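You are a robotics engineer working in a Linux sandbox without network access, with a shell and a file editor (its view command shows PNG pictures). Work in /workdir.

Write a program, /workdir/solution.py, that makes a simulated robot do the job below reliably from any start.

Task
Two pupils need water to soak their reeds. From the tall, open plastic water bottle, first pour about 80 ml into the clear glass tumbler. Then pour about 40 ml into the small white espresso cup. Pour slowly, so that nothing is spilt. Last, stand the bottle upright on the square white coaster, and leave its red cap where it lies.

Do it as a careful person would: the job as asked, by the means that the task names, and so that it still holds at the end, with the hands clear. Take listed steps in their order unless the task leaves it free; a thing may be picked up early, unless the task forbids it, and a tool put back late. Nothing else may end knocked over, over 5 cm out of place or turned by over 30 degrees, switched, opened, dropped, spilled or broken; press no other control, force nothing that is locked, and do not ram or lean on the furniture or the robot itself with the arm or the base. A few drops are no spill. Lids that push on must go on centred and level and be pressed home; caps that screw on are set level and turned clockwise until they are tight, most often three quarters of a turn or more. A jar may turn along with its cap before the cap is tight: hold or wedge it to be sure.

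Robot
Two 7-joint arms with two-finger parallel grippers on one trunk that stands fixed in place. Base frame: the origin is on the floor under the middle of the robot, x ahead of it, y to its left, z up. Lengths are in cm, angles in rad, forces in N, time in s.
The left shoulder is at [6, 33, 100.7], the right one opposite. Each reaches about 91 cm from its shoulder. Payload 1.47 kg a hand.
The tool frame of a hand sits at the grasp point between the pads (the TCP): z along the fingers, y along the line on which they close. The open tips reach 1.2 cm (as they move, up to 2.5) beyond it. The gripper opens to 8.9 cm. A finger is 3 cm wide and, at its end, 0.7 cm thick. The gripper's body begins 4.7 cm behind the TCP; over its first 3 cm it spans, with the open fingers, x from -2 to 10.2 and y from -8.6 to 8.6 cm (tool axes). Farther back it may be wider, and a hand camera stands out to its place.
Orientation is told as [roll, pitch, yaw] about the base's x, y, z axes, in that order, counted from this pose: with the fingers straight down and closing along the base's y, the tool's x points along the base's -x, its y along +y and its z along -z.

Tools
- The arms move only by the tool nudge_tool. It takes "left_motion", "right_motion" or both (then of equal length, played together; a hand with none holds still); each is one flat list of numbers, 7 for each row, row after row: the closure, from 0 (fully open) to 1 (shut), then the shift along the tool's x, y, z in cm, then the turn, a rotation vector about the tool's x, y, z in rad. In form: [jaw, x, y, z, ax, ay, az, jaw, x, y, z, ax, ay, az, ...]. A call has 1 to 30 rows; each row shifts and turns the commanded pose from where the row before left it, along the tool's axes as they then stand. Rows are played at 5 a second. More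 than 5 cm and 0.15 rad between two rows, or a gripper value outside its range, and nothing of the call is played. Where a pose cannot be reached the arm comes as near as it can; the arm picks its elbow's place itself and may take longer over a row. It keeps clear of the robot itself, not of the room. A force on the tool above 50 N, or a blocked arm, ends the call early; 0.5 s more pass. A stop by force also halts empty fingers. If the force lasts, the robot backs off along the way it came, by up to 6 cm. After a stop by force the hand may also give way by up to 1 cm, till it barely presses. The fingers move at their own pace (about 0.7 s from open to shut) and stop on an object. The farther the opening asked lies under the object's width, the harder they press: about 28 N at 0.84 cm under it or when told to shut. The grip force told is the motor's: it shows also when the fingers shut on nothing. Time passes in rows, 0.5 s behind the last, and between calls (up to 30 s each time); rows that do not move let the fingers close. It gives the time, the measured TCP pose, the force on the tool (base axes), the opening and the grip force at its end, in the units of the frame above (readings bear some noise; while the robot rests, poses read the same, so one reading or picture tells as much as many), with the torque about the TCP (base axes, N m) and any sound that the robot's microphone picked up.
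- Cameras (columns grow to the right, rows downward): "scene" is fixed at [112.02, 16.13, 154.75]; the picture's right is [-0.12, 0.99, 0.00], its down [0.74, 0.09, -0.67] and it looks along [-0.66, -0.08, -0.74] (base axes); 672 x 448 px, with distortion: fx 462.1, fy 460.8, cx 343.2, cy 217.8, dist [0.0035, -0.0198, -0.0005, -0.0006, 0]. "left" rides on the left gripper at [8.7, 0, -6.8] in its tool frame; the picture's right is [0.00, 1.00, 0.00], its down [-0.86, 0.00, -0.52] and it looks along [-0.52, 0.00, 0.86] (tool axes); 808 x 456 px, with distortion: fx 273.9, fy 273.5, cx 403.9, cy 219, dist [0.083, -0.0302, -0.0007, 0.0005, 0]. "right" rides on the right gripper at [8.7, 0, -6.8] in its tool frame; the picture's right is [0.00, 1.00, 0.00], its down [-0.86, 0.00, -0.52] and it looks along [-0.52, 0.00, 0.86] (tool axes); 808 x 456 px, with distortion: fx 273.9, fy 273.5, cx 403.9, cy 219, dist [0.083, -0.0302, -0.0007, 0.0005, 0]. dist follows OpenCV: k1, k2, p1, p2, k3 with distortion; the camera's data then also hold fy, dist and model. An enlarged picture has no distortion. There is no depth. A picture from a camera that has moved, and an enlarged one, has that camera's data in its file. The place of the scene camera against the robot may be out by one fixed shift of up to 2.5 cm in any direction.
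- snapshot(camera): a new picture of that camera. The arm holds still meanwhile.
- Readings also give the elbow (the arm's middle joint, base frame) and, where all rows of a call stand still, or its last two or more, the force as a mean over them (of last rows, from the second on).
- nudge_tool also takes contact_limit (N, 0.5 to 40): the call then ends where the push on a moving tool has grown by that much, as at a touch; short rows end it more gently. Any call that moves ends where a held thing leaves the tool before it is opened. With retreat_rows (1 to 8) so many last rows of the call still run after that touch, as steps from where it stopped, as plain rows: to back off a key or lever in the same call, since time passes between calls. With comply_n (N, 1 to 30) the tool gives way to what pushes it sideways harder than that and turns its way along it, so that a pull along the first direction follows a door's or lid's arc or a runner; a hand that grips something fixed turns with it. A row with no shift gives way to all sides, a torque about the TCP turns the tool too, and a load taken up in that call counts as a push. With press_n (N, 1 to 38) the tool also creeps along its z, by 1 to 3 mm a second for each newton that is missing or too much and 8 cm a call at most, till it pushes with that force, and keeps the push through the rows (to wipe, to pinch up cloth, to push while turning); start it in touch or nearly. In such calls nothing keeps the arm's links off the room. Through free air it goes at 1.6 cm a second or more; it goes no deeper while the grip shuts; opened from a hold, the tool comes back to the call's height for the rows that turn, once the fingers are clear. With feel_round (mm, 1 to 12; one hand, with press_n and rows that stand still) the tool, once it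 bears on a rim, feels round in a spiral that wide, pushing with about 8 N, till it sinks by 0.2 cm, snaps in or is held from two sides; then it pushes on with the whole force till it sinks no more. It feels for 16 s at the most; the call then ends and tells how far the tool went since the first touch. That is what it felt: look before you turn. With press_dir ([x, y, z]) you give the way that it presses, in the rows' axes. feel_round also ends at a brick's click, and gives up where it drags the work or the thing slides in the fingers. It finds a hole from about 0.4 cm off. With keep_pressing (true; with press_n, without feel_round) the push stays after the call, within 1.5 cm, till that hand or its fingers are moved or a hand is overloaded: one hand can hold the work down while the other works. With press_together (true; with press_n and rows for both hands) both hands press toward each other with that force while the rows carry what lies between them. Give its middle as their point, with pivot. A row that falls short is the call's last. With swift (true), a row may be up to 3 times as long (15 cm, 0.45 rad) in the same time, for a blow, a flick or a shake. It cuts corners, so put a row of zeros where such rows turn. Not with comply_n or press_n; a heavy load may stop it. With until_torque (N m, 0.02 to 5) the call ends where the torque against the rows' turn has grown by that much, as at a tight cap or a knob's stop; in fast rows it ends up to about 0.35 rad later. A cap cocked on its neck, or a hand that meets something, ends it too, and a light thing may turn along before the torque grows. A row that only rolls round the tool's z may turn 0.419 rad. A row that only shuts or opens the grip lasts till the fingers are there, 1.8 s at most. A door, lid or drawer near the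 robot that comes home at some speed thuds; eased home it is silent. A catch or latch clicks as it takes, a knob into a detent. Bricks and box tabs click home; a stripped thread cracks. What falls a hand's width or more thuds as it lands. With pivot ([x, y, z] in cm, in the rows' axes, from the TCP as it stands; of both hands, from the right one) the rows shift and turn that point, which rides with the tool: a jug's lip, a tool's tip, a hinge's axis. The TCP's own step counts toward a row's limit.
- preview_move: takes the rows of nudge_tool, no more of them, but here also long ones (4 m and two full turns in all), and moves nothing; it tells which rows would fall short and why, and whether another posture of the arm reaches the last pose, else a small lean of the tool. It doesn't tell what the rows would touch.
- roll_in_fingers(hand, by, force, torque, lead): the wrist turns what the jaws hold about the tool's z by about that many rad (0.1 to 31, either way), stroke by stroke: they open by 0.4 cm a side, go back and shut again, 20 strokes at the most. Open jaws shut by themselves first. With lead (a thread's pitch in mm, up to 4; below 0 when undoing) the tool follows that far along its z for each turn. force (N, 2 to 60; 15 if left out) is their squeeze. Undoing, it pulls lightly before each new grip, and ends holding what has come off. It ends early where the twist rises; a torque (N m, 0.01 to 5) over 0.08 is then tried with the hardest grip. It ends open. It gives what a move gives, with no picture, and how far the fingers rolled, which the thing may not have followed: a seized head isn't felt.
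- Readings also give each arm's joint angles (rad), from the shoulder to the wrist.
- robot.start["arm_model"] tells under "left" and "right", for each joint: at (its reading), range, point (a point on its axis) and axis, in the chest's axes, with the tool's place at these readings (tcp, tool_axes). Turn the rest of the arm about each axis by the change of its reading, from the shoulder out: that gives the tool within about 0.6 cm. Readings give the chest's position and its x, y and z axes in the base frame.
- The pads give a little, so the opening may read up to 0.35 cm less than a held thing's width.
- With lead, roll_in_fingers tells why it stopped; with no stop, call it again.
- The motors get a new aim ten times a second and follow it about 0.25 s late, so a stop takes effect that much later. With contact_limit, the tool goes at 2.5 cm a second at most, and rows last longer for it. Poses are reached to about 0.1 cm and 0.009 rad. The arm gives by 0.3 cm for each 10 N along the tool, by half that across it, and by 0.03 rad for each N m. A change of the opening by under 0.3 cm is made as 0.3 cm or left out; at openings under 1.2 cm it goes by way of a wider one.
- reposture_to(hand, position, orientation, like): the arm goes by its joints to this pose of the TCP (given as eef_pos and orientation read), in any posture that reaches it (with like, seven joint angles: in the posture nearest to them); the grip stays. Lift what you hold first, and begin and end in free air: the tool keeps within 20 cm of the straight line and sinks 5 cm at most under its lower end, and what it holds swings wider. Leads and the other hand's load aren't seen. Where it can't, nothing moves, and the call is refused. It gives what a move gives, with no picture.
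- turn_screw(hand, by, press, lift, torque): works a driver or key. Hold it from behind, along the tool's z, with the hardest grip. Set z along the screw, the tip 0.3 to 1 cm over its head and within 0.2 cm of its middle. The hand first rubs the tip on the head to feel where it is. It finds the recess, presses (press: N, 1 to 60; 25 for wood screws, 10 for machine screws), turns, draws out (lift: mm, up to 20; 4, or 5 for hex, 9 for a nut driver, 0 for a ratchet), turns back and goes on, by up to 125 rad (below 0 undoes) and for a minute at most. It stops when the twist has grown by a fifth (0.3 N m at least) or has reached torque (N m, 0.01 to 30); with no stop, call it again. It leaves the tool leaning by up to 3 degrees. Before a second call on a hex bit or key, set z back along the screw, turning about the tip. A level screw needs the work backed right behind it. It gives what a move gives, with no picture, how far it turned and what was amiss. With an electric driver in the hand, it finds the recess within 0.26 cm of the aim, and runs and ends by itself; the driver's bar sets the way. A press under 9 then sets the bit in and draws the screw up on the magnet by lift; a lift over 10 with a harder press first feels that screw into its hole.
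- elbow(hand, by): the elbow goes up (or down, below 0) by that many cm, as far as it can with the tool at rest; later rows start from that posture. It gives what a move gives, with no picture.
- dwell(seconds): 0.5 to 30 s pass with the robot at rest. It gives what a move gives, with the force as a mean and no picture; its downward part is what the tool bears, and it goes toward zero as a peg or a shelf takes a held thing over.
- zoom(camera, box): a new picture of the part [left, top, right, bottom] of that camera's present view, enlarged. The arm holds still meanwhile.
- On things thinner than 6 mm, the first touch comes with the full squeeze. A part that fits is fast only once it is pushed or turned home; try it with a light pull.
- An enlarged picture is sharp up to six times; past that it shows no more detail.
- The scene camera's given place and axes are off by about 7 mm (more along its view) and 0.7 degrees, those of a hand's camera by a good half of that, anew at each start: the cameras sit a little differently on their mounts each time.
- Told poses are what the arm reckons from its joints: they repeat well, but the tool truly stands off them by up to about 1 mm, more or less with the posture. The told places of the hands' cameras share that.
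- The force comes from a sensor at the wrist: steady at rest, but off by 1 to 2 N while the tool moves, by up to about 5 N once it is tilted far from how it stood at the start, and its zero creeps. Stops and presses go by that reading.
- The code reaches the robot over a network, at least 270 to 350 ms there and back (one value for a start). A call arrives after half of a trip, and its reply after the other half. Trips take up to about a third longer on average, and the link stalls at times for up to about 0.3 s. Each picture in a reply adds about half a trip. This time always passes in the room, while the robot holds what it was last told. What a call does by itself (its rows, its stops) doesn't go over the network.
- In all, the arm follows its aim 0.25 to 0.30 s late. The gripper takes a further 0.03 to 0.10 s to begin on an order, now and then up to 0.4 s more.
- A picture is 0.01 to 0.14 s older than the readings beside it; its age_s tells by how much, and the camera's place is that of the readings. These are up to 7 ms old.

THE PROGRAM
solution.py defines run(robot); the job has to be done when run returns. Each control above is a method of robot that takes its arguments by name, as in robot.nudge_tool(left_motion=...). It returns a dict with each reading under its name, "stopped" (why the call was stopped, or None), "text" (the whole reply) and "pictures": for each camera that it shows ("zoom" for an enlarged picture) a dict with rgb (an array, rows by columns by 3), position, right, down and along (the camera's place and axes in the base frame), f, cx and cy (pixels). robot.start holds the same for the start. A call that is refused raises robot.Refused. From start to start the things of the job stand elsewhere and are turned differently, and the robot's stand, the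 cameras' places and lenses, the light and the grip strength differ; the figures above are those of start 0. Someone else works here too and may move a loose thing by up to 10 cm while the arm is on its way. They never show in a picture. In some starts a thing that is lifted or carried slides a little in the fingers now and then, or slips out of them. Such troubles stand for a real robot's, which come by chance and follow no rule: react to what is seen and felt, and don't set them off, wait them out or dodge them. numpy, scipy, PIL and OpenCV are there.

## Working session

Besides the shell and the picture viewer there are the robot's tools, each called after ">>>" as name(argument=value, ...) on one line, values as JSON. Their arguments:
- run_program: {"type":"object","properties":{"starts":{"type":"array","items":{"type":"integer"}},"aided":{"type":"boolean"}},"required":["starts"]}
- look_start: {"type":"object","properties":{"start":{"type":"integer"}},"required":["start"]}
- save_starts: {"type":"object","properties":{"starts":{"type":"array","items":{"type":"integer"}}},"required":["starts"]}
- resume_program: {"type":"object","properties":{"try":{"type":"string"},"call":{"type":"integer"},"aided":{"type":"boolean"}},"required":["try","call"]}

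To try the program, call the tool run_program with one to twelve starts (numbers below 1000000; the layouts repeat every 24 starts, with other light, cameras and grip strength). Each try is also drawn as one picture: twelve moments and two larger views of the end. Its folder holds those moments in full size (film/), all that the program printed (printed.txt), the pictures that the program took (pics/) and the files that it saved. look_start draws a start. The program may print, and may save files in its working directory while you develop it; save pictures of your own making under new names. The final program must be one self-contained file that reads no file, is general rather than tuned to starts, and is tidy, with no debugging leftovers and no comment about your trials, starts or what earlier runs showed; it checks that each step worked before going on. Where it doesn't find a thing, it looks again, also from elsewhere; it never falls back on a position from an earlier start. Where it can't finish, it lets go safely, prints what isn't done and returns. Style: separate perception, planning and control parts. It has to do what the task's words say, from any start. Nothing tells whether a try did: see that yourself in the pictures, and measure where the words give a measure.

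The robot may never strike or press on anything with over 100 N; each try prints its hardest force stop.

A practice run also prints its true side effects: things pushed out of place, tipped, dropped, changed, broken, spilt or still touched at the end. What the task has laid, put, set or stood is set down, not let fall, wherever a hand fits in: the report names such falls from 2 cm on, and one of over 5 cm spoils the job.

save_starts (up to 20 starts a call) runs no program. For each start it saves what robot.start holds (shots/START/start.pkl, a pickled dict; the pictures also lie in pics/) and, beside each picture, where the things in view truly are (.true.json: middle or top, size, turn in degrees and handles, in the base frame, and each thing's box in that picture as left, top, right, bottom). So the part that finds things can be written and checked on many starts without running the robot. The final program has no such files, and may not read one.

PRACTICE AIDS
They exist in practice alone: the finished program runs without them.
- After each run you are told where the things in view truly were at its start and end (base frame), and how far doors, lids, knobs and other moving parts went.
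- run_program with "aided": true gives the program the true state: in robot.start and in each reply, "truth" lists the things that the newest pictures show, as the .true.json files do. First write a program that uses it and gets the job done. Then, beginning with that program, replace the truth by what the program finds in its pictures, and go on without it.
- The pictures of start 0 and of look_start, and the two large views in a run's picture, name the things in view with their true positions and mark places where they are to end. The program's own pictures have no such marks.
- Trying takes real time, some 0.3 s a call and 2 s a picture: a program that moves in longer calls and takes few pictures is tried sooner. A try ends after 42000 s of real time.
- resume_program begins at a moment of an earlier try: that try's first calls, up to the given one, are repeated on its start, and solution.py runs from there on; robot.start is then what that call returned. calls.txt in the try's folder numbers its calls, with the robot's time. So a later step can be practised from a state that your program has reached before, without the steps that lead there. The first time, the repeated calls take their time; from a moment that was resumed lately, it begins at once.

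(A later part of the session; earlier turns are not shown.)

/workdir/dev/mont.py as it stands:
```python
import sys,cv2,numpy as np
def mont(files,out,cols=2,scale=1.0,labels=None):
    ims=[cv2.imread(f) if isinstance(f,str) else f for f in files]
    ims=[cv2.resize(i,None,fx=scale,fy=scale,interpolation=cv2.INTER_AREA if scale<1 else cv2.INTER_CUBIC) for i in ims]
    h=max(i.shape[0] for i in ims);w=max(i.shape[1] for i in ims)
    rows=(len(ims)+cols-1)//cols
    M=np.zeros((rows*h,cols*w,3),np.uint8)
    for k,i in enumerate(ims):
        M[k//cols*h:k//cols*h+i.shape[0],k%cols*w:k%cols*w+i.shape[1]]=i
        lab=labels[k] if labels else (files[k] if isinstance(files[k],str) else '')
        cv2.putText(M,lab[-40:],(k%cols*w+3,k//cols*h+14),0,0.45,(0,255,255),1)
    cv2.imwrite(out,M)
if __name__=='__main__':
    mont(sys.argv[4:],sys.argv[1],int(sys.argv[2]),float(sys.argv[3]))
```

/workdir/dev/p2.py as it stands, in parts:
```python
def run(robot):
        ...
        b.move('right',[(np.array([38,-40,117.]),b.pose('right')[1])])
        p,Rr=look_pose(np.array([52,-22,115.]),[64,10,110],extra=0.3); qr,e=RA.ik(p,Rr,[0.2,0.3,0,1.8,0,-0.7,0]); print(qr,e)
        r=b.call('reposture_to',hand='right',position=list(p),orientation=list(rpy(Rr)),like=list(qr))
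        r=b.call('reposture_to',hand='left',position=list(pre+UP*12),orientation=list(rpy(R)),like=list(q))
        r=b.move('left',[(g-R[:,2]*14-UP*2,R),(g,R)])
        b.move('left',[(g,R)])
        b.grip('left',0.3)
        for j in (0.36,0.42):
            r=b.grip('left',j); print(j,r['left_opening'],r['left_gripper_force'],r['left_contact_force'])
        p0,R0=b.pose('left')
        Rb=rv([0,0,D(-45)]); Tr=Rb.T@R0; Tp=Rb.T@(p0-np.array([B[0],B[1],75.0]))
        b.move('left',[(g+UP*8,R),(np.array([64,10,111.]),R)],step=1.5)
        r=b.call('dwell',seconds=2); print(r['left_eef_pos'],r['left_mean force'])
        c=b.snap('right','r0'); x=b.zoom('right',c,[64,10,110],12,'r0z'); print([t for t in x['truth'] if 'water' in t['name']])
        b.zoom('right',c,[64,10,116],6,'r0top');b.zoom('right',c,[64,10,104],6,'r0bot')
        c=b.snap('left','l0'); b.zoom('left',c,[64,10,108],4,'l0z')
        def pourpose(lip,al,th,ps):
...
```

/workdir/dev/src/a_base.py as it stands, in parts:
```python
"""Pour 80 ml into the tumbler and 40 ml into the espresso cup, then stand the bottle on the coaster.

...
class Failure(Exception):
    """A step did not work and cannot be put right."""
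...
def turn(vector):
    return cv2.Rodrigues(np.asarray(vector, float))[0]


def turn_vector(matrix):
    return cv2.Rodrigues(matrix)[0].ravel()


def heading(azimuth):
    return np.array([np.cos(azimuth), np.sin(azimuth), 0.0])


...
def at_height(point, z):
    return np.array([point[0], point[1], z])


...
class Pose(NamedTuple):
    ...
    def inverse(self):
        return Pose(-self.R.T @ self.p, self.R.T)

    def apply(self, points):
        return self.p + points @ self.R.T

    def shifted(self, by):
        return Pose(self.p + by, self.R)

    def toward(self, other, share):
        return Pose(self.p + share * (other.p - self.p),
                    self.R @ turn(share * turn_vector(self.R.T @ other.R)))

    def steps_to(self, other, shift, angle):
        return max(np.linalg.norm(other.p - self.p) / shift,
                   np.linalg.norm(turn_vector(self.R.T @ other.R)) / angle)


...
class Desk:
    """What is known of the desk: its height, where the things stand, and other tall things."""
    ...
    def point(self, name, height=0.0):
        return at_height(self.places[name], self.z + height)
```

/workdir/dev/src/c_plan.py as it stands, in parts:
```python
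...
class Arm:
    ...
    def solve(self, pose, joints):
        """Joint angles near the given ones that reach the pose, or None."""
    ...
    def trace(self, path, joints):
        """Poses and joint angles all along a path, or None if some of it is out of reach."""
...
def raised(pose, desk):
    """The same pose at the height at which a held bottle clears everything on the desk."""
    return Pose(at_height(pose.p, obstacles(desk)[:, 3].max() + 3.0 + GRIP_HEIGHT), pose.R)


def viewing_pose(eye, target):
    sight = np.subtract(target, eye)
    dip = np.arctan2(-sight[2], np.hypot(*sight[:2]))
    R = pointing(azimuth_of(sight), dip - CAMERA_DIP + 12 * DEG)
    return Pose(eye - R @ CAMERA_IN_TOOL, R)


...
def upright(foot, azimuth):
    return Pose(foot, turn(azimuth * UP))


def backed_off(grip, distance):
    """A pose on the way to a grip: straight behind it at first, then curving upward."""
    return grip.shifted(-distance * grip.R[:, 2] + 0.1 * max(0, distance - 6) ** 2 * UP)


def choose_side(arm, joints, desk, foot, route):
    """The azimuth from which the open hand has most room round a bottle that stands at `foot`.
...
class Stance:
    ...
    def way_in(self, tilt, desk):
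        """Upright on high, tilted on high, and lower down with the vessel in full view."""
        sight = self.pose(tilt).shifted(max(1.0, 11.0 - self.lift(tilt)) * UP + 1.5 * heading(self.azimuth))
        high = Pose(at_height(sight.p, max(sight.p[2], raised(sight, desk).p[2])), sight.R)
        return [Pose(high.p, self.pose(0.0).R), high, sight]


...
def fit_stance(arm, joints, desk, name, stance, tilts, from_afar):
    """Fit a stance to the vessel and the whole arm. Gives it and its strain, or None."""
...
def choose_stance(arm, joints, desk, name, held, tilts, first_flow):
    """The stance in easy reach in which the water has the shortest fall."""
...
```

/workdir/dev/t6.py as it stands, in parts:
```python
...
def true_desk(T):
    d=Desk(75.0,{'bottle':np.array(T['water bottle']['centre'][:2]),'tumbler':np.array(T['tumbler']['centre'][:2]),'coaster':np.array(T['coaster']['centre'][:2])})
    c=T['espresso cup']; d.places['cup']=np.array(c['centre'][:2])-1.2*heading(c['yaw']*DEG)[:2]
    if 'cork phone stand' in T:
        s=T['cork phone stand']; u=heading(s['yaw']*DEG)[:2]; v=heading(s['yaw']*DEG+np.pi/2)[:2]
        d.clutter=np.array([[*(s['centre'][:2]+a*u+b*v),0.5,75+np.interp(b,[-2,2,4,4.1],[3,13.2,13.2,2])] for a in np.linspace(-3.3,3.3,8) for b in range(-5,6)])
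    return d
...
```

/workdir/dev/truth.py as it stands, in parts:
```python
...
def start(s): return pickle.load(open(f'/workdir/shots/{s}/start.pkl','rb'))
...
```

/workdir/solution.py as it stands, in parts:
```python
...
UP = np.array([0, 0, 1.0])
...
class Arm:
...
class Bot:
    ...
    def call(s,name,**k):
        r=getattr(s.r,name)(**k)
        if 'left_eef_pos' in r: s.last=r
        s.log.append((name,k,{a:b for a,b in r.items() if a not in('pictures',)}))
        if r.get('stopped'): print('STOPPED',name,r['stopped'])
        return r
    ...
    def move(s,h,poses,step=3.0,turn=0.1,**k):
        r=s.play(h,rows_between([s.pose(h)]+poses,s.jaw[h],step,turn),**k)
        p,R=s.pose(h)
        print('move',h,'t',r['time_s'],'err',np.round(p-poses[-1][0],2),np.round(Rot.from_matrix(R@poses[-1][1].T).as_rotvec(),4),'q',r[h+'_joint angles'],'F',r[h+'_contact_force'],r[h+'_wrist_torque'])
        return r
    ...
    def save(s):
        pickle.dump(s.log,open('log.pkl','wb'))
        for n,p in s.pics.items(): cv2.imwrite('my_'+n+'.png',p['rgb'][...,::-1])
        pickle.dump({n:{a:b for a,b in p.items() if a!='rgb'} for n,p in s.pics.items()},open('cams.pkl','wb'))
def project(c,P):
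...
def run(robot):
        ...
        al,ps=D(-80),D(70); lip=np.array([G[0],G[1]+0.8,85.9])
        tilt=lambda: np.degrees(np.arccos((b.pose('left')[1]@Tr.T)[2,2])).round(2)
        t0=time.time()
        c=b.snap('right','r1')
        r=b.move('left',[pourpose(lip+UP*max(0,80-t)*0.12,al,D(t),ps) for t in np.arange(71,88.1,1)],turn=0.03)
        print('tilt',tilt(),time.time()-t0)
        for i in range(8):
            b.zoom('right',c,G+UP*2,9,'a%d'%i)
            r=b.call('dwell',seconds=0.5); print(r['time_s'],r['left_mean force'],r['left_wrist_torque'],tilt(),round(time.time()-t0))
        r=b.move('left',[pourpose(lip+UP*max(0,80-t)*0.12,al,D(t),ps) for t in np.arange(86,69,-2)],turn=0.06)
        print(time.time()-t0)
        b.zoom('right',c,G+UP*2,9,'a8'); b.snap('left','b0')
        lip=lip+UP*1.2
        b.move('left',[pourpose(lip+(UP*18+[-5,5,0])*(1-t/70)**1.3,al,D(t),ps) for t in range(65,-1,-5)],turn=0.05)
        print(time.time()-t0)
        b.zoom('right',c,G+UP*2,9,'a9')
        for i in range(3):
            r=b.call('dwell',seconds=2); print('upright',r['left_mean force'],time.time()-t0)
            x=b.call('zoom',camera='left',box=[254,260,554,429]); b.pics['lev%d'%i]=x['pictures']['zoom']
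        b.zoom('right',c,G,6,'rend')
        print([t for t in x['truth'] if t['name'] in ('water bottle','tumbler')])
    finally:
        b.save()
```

View /workdir/dev/m1.png

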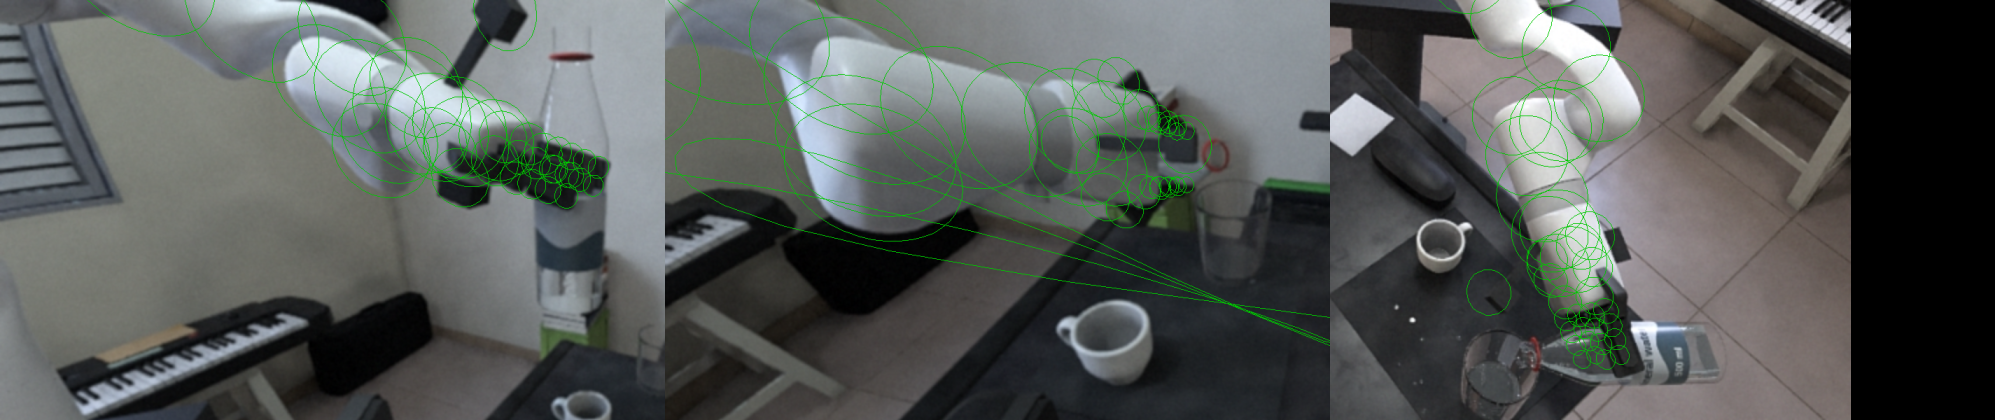

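```bash
cd /workdir; cat > dev/src/e_hand.py <<'E'
# ======================================================================================
# Control: one hand
# ======================================================================================


class Hand:
    """Moves one hand along paths given in the base frame, and keeps its latest readings."""
    ROW_TIME, MOST_ROWS = 0.2, 30
    CLOSURES, WIDTHS = (1.0, 0.3, 0.0), (0.0, 6.2, 8.88)

    def __init__(self, robot, side):
        self.robot, self.side = robot, side
        self.arm = Arm(robot.start, side)
        self.reply = robot.start
        self.aim = self.pose        # rows count from the commanded pose, not the measured one
        self.closure = 0.0

    def reading(self, name):
        return np.array(self.reply[f"{self.side}_{name}"], float)

    @property
    def pose(self):
        R = Rotation.from_euler("xyz", self.reading("orientation")).as_matrix() @ FINGERS_DOWN
        return Pose(self.reading("eef_pos"), R)

    @property
    def joints(self):
        return self.reading("joint angles")

    def play(self, poses, **options):
        """One call, with a row for each pose. Gives the reason if it was stopped."""
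        rows, last = [], self.aim
        for pose in poses:
            step = last.inverse() @ pose
            rows += [float(v) for v in (self.closure, *step.p, *turn_vector(step.R))]
            last = pose
        self.reply = self.robot.nudge_tool(**{f"{self.side}_motion": rows}, **options)
        strayed = self.reply["stopped"] or last.steps_to(self.pose, 0.5, 0.03) > 1
        self.aim = self.pose if strayed else last.toward(self.pose, 0.3)
        return self.reply["stopped"]

    def follow(self, path, speed=9.0, turn_speed=0.35):
        """Go through the poses, easing in and out so that the water stays calm."""
        keys = [self.aim, *path]
        spans = [max(a.steps_to(b, speed, turn_speed), 1e-6) for a, b in zip(keys, path)]
        times = np.r_[0, np.cumsum(spans)]
        calls = int(times[-1] / self.ROW_TIME / (self.MOST_ROWS - 3)) + 1
        rows = int(times[-1] / self.ROW_TIME / calls) + 3
        eased = (1 - np.cos(np.pi * np.arange(1, rows + 1) / rows)) / 2
        for call in range(calls):
            spots = np.interp((call + eased) / calls * times[-1], times, np.arange(len(keys)))
            legs = np.minimum(spots.astype(int), len(path) - 1)
            stopped = self.play([keys[k].toward(keys[k + 1], s - k) for k, s in zip(legs, spots)])
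            if stopped:
                raise Failure(f"the {self.side} arm was stopped: {stopped}")
        if self.pose.steps_to(path[-1], 0.8, 0.04) > 1:
            raise Failure(f"the {self.side} arm fell short of its aim")

    def open_to(self, width):
        self.closure = np.interp(width, self.WIDTHS, self.CLOSURES)
        self.play([self.aim])

    def reposture(self, pose, like):
        orientation = Rotation.from_matrix(pose.R @ FINGERS_DOWN.T).as_euler("xyz")
        self.reply = self.robot.reposture_to(hand=self.side, position=pose.p.tolist(),
                                             orientation=orientation.tolist(), like=like.tolist())
        self.aim = self.pose


E
cat > dev/gather.py <<'E'
import pickle,time
def true_desk(T):
    d=Desk(75.0,{'bottle':np.array(T['water bottle']['centre'][:2]),'tumbler':np.array(T['tumbler']['centre'][:2]),'coaster':np.array(T['coaster']['centre'][:2])})
    c=T['espresso cup']; d.places['cup']=np.array(c['centre'][:2])-1.2*heading(c['yaw']*DEG)[:2]
    if 'cork phone stand' in T:
        s=T['cork phone stand']; u=heading(s['yaw']*DEG)[:2]; v=heading(s['yaw']*DEG+np.pi/2)[:2]
        d.clutter=np.array([[*(s['centre'][:2]+a*u+b*v),0.5,75+np.interp(b,[-2,0,4,4.1],[3,13.2,13.2,2])] for a in np.linspace(-3.3,3.3,8) for b in range(-5,6)])
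    return d
def run(robot):
    np.set_printoptions(precision=2,suppress=True,linewidth=150)
    L,Rt=Hand(robot,'left'),Hand(robot,'right'); arm=L.arm
    T={t['name']:t for t in robot.start['truth']}; pics={}; t0=time.time()
    for c,p in robot.start['pictures'].items(): pics['start_'+c]=dict(p,truth=dict(T),tool=tuple(L.pose))
    def keep(r,name,c):
        for t in r['truth']:
            o=T.get(t['name'])
            if o and np.linalg.norm(np.subtract(o['centre'],t['centre']))>0.4 and (t['name']!='water bottle' or L.closure<0.2): print('MOVED',t['name'],o['centre'],t['centre'],'seen at',name,L.reply['time_s'],L.pose.p)
            T[t['name']]=t
        pics[name]=dict(r['pictures'][c],truth=dict(T),tool=tuple(L.pose))
        if L.closure>0.2 and c=='left': print(name,'in hand',L.pose.inverse().apply(np.array(T['water bottle']['centre'])),T['water bottle']['tilt'],L.reading('opening'),L.reading('gripper_force'),L.reply['time_s'],round(time.time()-t0))
    def snap(name,c='left'): keep(robot.snapshot(camera=c),name,c)
    def zoom(name,box,c='left'): keep(robot.zoom(camera=c,box=box),name,'zoom')
    def weigh(n): print(n,robot.dwell(seconds=1.5)['left_mean force'])
    try:
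        Rt.follow([Pose(np.array([36,-36,120.]),turn(25*DEG*UP)@FINGERS_DOWN)],15)
        views=[viewing_pose(np.array(e,float),t) for e,t in (([42,14,119],[60,0,77]),([55,-7,119],[76,8,77]),([70,27,118],[72,3,77]),([54,24,116],[72,8,77]))]
        q=arm.solve(views[0],np.array([0.5,0,0,1.8,0,0.2,0.]))
        L.follow([Pose(at_height(L.pose.p,118),L.pose.R)],15)
        L.reposture(views[0].shifted(6*UP),q); print(q,L.joints)
        for i,v in enumerate(views):
            L.follow([v],15,0.45); snap('v%d'%i)
        snap('watch','right')
        desk=true_desk(T)
        az=choose_side(arm,L.joints,desk,desk.point('bottle'),lambda g:[backed_off(g,d) for d in (17,14,11,8,6,0)])
        L.open_to(OPEN_WIDTH)
        for d in (17,14,10,6,3,0):
            desk=true_desk(T); g=upright(desk.point('bottle'),az)@GRIP_ON_BOTTLE
            L.follow([backed_off(g,d)]); snap('a%d'%d)
        BOX=[254,240,554,409]
        zoom('lev_stand',BOX); weigh('empty')
        for w in (6.6,6.1,5.6,5.1): L.open_to(w)
        held=L.pose.inverse()@upright(desk.point('bottle'),az); snap('closed')
        L.follow([g.shifted(2*UP)],3); snap('lifted'); weigh('full')
        L.follow([raised(g,desk)]); snap('high'); zoom('lev_high',BOX)
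        for name,on in (('tumbler',78),('cup',82)):
            desk=true_desk(T)
            tl=np.linspace(64,on+9,8)*DEG
            sc=choose_stance(arm,L.joints,desk,name,held,tl,(on+1.5)*DEG)
            way=sc.way_in(tl[0],desk); print(name,sc.azimuth/DEG,sc.spin/DEG,arm.trace(way,L.joints)[-1][1])
            L.follow(way[:1]); snap(name+'_up'); zoom('lev_'+name,BOX)
            L.follow(way[1:2]); snap(name+'_high')
            L.follow(way[2:]); snap(name+'_sight'); print(L.joints)
            desk=true_desk(T); sc=fit_stance(arm,L.joints,desk,name,sc,tl,False)[0]
            L.follow([sc.pose(tl[0])]); snap(name+'_pre'); snap(name+'_watch','right')
            L.follow(way[1::-1])
        desk=true_desk(T)
        az=choose_side(arm,L.joints,desk,desk.point('coaster',0.3),lambda g:[raised(g,desk),g,backed_off(g,6),raised(backed_off(g,8),desk)])
        g=upright(desk.point('coaster',0.3),az)@held.inverse()
        L.follow([raised(g,desk)]); snap('over'); snap('over_watch','right')
        desk=true_desk(T); g=upright(desk.point('coaster',0.3),az)@held.inverse()
        L.follow([raised(g,desk),g.shifted(1.5*UP)]); snap('low'); snap('low_watch','right');weigh('low')
        print(L.play([g.shifted(h*UP) for h in np.arange(1.4,-0.8,-0.1)],contact_limit=3),L.pose.p-g.p,L.reading('contact_force'));weigh('down')
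        for w in (5.8,6.4,OPEN_WIDTH): L.open_to(w)
        snap('open')
        L.follow([backed_off(g,6),backed_off(g,8)],5);L.follow([raised(backed_off(g,8),desk)]); snap('end')
    except Failure as e: print('FAIL',e, L.reply['text'])
    finally:
        for n,p in pics.items(): cv2.imwrite('my_'+n+'.png',p.pop('rgb')[...,::-1])
        pickle.dump(pics,open('cams.pkl','wb')); print('real',time.time()-t0); print(' '*3000)
E
cat dev/src/{a_base,c_plan,e_hand}.py dev/gather.py > solution.py
```

```text
(no output)
```

>>> run_program(starts=[1,2], aided=true)

```text
start 1: the program ran to its end; ended at 136 s after 76 calls; force stops 0; side effects: none; picture: runs/005_start1/film.png
truly, at the start (base frame, cm): water bottle middle [64.3, -3.8, 85.6], turned -166.0 degrees; tumbler middle [77.1, 10.8, 79.9], turned 119.0 degrees; espresso cup middle [86.0, 21.0, 78.1], turned 101.0 degrees; coaster middle [50.2, -2.8, 75.1], turned 57.0 degrees; cork phone stand middle [57.3, -12.7, 81.6], turned 60.0 degrees; glasses case middle [59.0, 7.4, 76.8], turned 53.0 degrees; computer mouse middle [70.0, -14.1, 76.8], turned 145.0 degrees
truly, at the end (base frame, cm): water bottle middle [50.3, -3.4, 85.9], turned -154.0 degrees; tumbler middle [77.1, 10.8, 79.9], turned 119.0 degrees; espresso cup middle [86.0, 21.0, 78.1], turned 101.0 degrees; coaster middle [50.2, -2.8, 75.1], turned 57.0 degrees; glasses case middle [59.0, 7.4, 76.8], turned 53.0 degrees; cork phone stand middle [57.3, -12.7, 81.6], turned 60.0 degrees; computer mouse middle [70.0, -14.1, 76.8], turned 145.0 degrees; bottle cap middle [78.5, -6.4, 75.8], turned 45.0 degrees; mouse mat middle [80.6, 15.6, 75.1], turned 45.0 degrees
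truly, parts that move: black laptop print key slides from 0 (shut) to 2 (open) mm: -0 at the start, -0 to -0 on the way, -0 at the end; black laptop power button slides from 0 (shut) to 2 (open) mm: -0 at the start, -0 to -0 on the way, -0 at the end; black laptop backup key slides from 0 (shut) to 2 (open) mm: -0 at the start, -0 to -0 on the way, -0 at the end; black laptop send key slides from 0 (shut) to 2 (open) mm: -0 at the start, -0 to -0 on the way, -0 at the end; black laptop end key slides from 0 (shut) to 2 (open) mm: -0 at the start, -0 to -0 on the way, -0 at the end; black laptop right key slides from 0 (shut) to 2 (open) mm: -0 at the start, -0 to -0 on the way, -0 at the end; black laptop delete key slides from 0 (shut) to 2 (open) mm: -0 at the start, -0 to -0 on the way, -0 at the end; gaming chair left armrest slides from 0 (shut) to 70 (open) mm: -0 at the start, -0 to -0 on the way, -0 at the end

start 2: the program ran to its end; ended at 138 s after 77 calls; force stops 0; side effects: none; picture: runs/005_start2/film.png
truly, at the start (base frame, cm): water bottle middle [74.6, -1.5, 85.6], turned 18.0 degrees; tumbler middle [85.3, 5.9, 79.9], turned 14.0 degrees; espresso cup middle [85.8, 22.4, 78.1], turned 83.0 degrees; coaster middle [50.1, -8.1, 75.1], turned 51.0 degrees; cork phone stand middle [64.3, -12.7, 81.6], turned 60.0 degrees
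truly, at the end (base frame, cm): water bottle middle [50.1, -8.2, 85.9], turned -14.0 degrees; tumbler middle [85.3, 5.9, 79.9], turned 14.0 degrees; espresso cup middle [85.8, 22.4, 78.1], turned 83.0 degrees; coaster middle [50.1, -8.1, 75.1], turned 51.0 degrees; cork phone stand middle [64.3, -12.7, 81.6], turned 60.0 degrees; glasses case middle [66.1, 7.4, 76.8], turned 53.0 degrees; computer mouse middle [77.1, -14.2, 76.8], turned 145.0 degrees
truly, parts that move: black laptop end key slides from 0 (shut) to 2 (open) mm: -0 at the start, -0 to -0 on the way, -0 at the end; black laptop send key slides from 0 (shut) to 2 (open) mm: -0 at the start, -0 to -0 on the way, -0 at the end; black laptop backup key slides from 0 (shut) to 2 (open) mm: -0 at the start, -0 to -0 on the way, -0 at the end; black laptop print key slides from 0 (shut) to 2 (open) mm: -0 at the start, -0 to -0 on the way, -0 at the end; black laptop right key slides from 0 (shut) to 2 (open) mm: -0 at the start, -0 to -0 on the way, -0 at the end; black laptop enter key slides from 0 (shut) to 2 (open) mm: -0 at the start, -0 to -0 on the way, -0 at the end; black laptop power button slides from 0 (shut) to 2 (open) mm: -0 at the start, -0 to -0 on the way, -0 at the end; black laptop left key slides from 0 (shut) to 2 (open) mm: -0 at the start, -0 to -0 on the way, -0 at the end
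```

```bash
cd /workdir; for s in 1 2; do cut -c1-170 runs/005_start$s/printed.txt | grep -v '^ *$'; done; R=runs/005_start1; python3 dev/mont.py dev/m1.png 3 0.82 $R/my_{v0,v1,v2,v3,watch,a17,a10,lev_high,tumbler_sight,tumbler_pre,cup_sight,cup_pre,over_watch,low_watch,low}.png
```

```text
[ 0.54 -0.83 -0.08  2.76  0.24  0.4  -0.39] [ 0.6  -0.85 -0.14  2.6   0.08  0.57 -0.25]
empty [-2.28, 0.85, 1.31]
closed in hand [-0.75 -0.1   0.29] 0 5.54 13.4 50.4 71
lifted in hand [-1.34 -0.07  0.43] 0 5.54 13.3 53.0 76
full [-2.32, 0.78, -0.88]
high in hand [-1.36 -0.04  0.42] 0 5.54 13.5 58.6 87
tumbler -102.35264828231848 50.0 [ 0.16  0.61  0.09  1.71  0.55 -0.01 -1.8 ]
tumbler_up in hand [-1.46 -0.01  0.42] 0 5.51 13.0 64.8 100
tumbler_high in hand [-1.5  -0.1   0.47] 64 5.51 13.4 70.1 111
tumbler_sight in hand [-1.41 -0.1   0.45] 63 5.51 12.6 73.1 117
[ 0.13  0.61  0.12  1.71  0.52 -0.01 -1.79]
tumbler_pre in hand [-1.51 -0.05  0.5 ] 64 5.51 13.0 76.4 124
cup -94.34055003127907 50.0 [ 0.14  0.89 -0.07  1.32  0.6   0.11 -1.76]
cup_up in hand [-1.47 -0.04  0.41] 1 5.51 12.7 87.5 147
cup_high in hand [-1.56 -0.1   0.38] 63 5.48 11.0 93.0 159
cup_sight in hand [-1.44 -0.02  0.43] 63 5.48 11.4 96.3 165
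[ 0.13  0.89 -0.06  1.32  0.59  0.11 -1.77]
cup_pre in hand [-1.49 -0.04  0.42] 63 5.48 11.4 98.4 170
over in hand [-1.68 -0.11  0.45] 2 5.48 11.0 112.5 197
low in hand [-1.76 -0.09  0.41] 2 5.48 11.3 116.5 205
low [-2.38, 0.82, -0.96]
stopped in row 8 (left hand): the force on the tool changed by as much as was asked; the commanded pose now lies on the row's line, as far along as the tool got [ 0.03 -0
down [-2.24, 0.49, 1.14]
MOVED water bottle [50.3, -2.7, 86.5] [50.3, -3.4, 85.9] seen at open 128.6 [50.2  -2.81 87.81]
real 235.90860509872437
[ 0.53 -0.83 -0.08  2.76  0.24  0.4  -0.39] [ 0.58 -0.85 -0.13  2.61  0.1   0.56 -0.27]
empty [-0.39, 0.17, 0.5]
closed in hand [-0.79  0.05  0.32] 0 5.53 15.0 51.0 73
lifted in hand [-0.81  0.05  0.34] 0 5.53 14.1 53.5 78
full [-0.42, 0.03, -2.06]
high in hand [-0.87  0.01  0.33] 0 5.53 14.3 59.4 89
tumbler -103.88319645833835 62.0 [ 0.34  0.95 -0.07  1.23  0.7  -0.08 -1.79]
tumbler_up in hand [-0.88 -0.01  0.32] 0 5.53 14.5 64.5 101
tumbler_high in hand [-0.81  0.03  0.36] 64 5.53 14.3 70.0 113
tumbler_sight in hand [-0.8  -0.02  0.3 ] 64 5.53 14.7 72.9 119
[ 0.32  0.96 -0.05  1.24  0.62 -0.09 -1.73]
tumbler_pre in hand [-0.75 -0.05  0.24] 64 5.53 14.8 75.0 123
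cup -93.43524663710755 50.0 [ 0.1   0.86 -0.03  1.38  0.56  0.08 -1.75]
cup_up in hand [-0.81  0.08  0.36] 0 5.53 14.3 85.5 144
cup_high in hand [-0.79 -0.04  0.32] 64 5.53 14.2 91.0 156
cup_sight in hand [-0.82  0.01  0.28] 64 5.53 14.4 94.3 163
[ 0.1   0.86 -0.03  1.38  0.54  0.07 -1.74]
cup_pre in hand [-0.72 -0.    0.29] 64 5.53 15.0 96.5 167
over in hand [-0.85 -0.02  0.31] 0 5.53 14.6 112.5 198
low in hand [-0.87  0.02  0.39] 0 5.53 14.7 116.3 206
low [-0.35, -0.09, -1.83]
stopped in row 18 (left hand): the force on the tool changed by as much as was asked; the commanded pose now lies on the row's line, as far along as the tool got [ 0.01 -
down [-0.37, 0.08, 0.28]
MOVED water bottle [50.0, -8.2, 87.5] [50.1, -8.2, 85.9] seen at open 130.5 [50.1  -8.12 86.84]
real 239.168790102005
```

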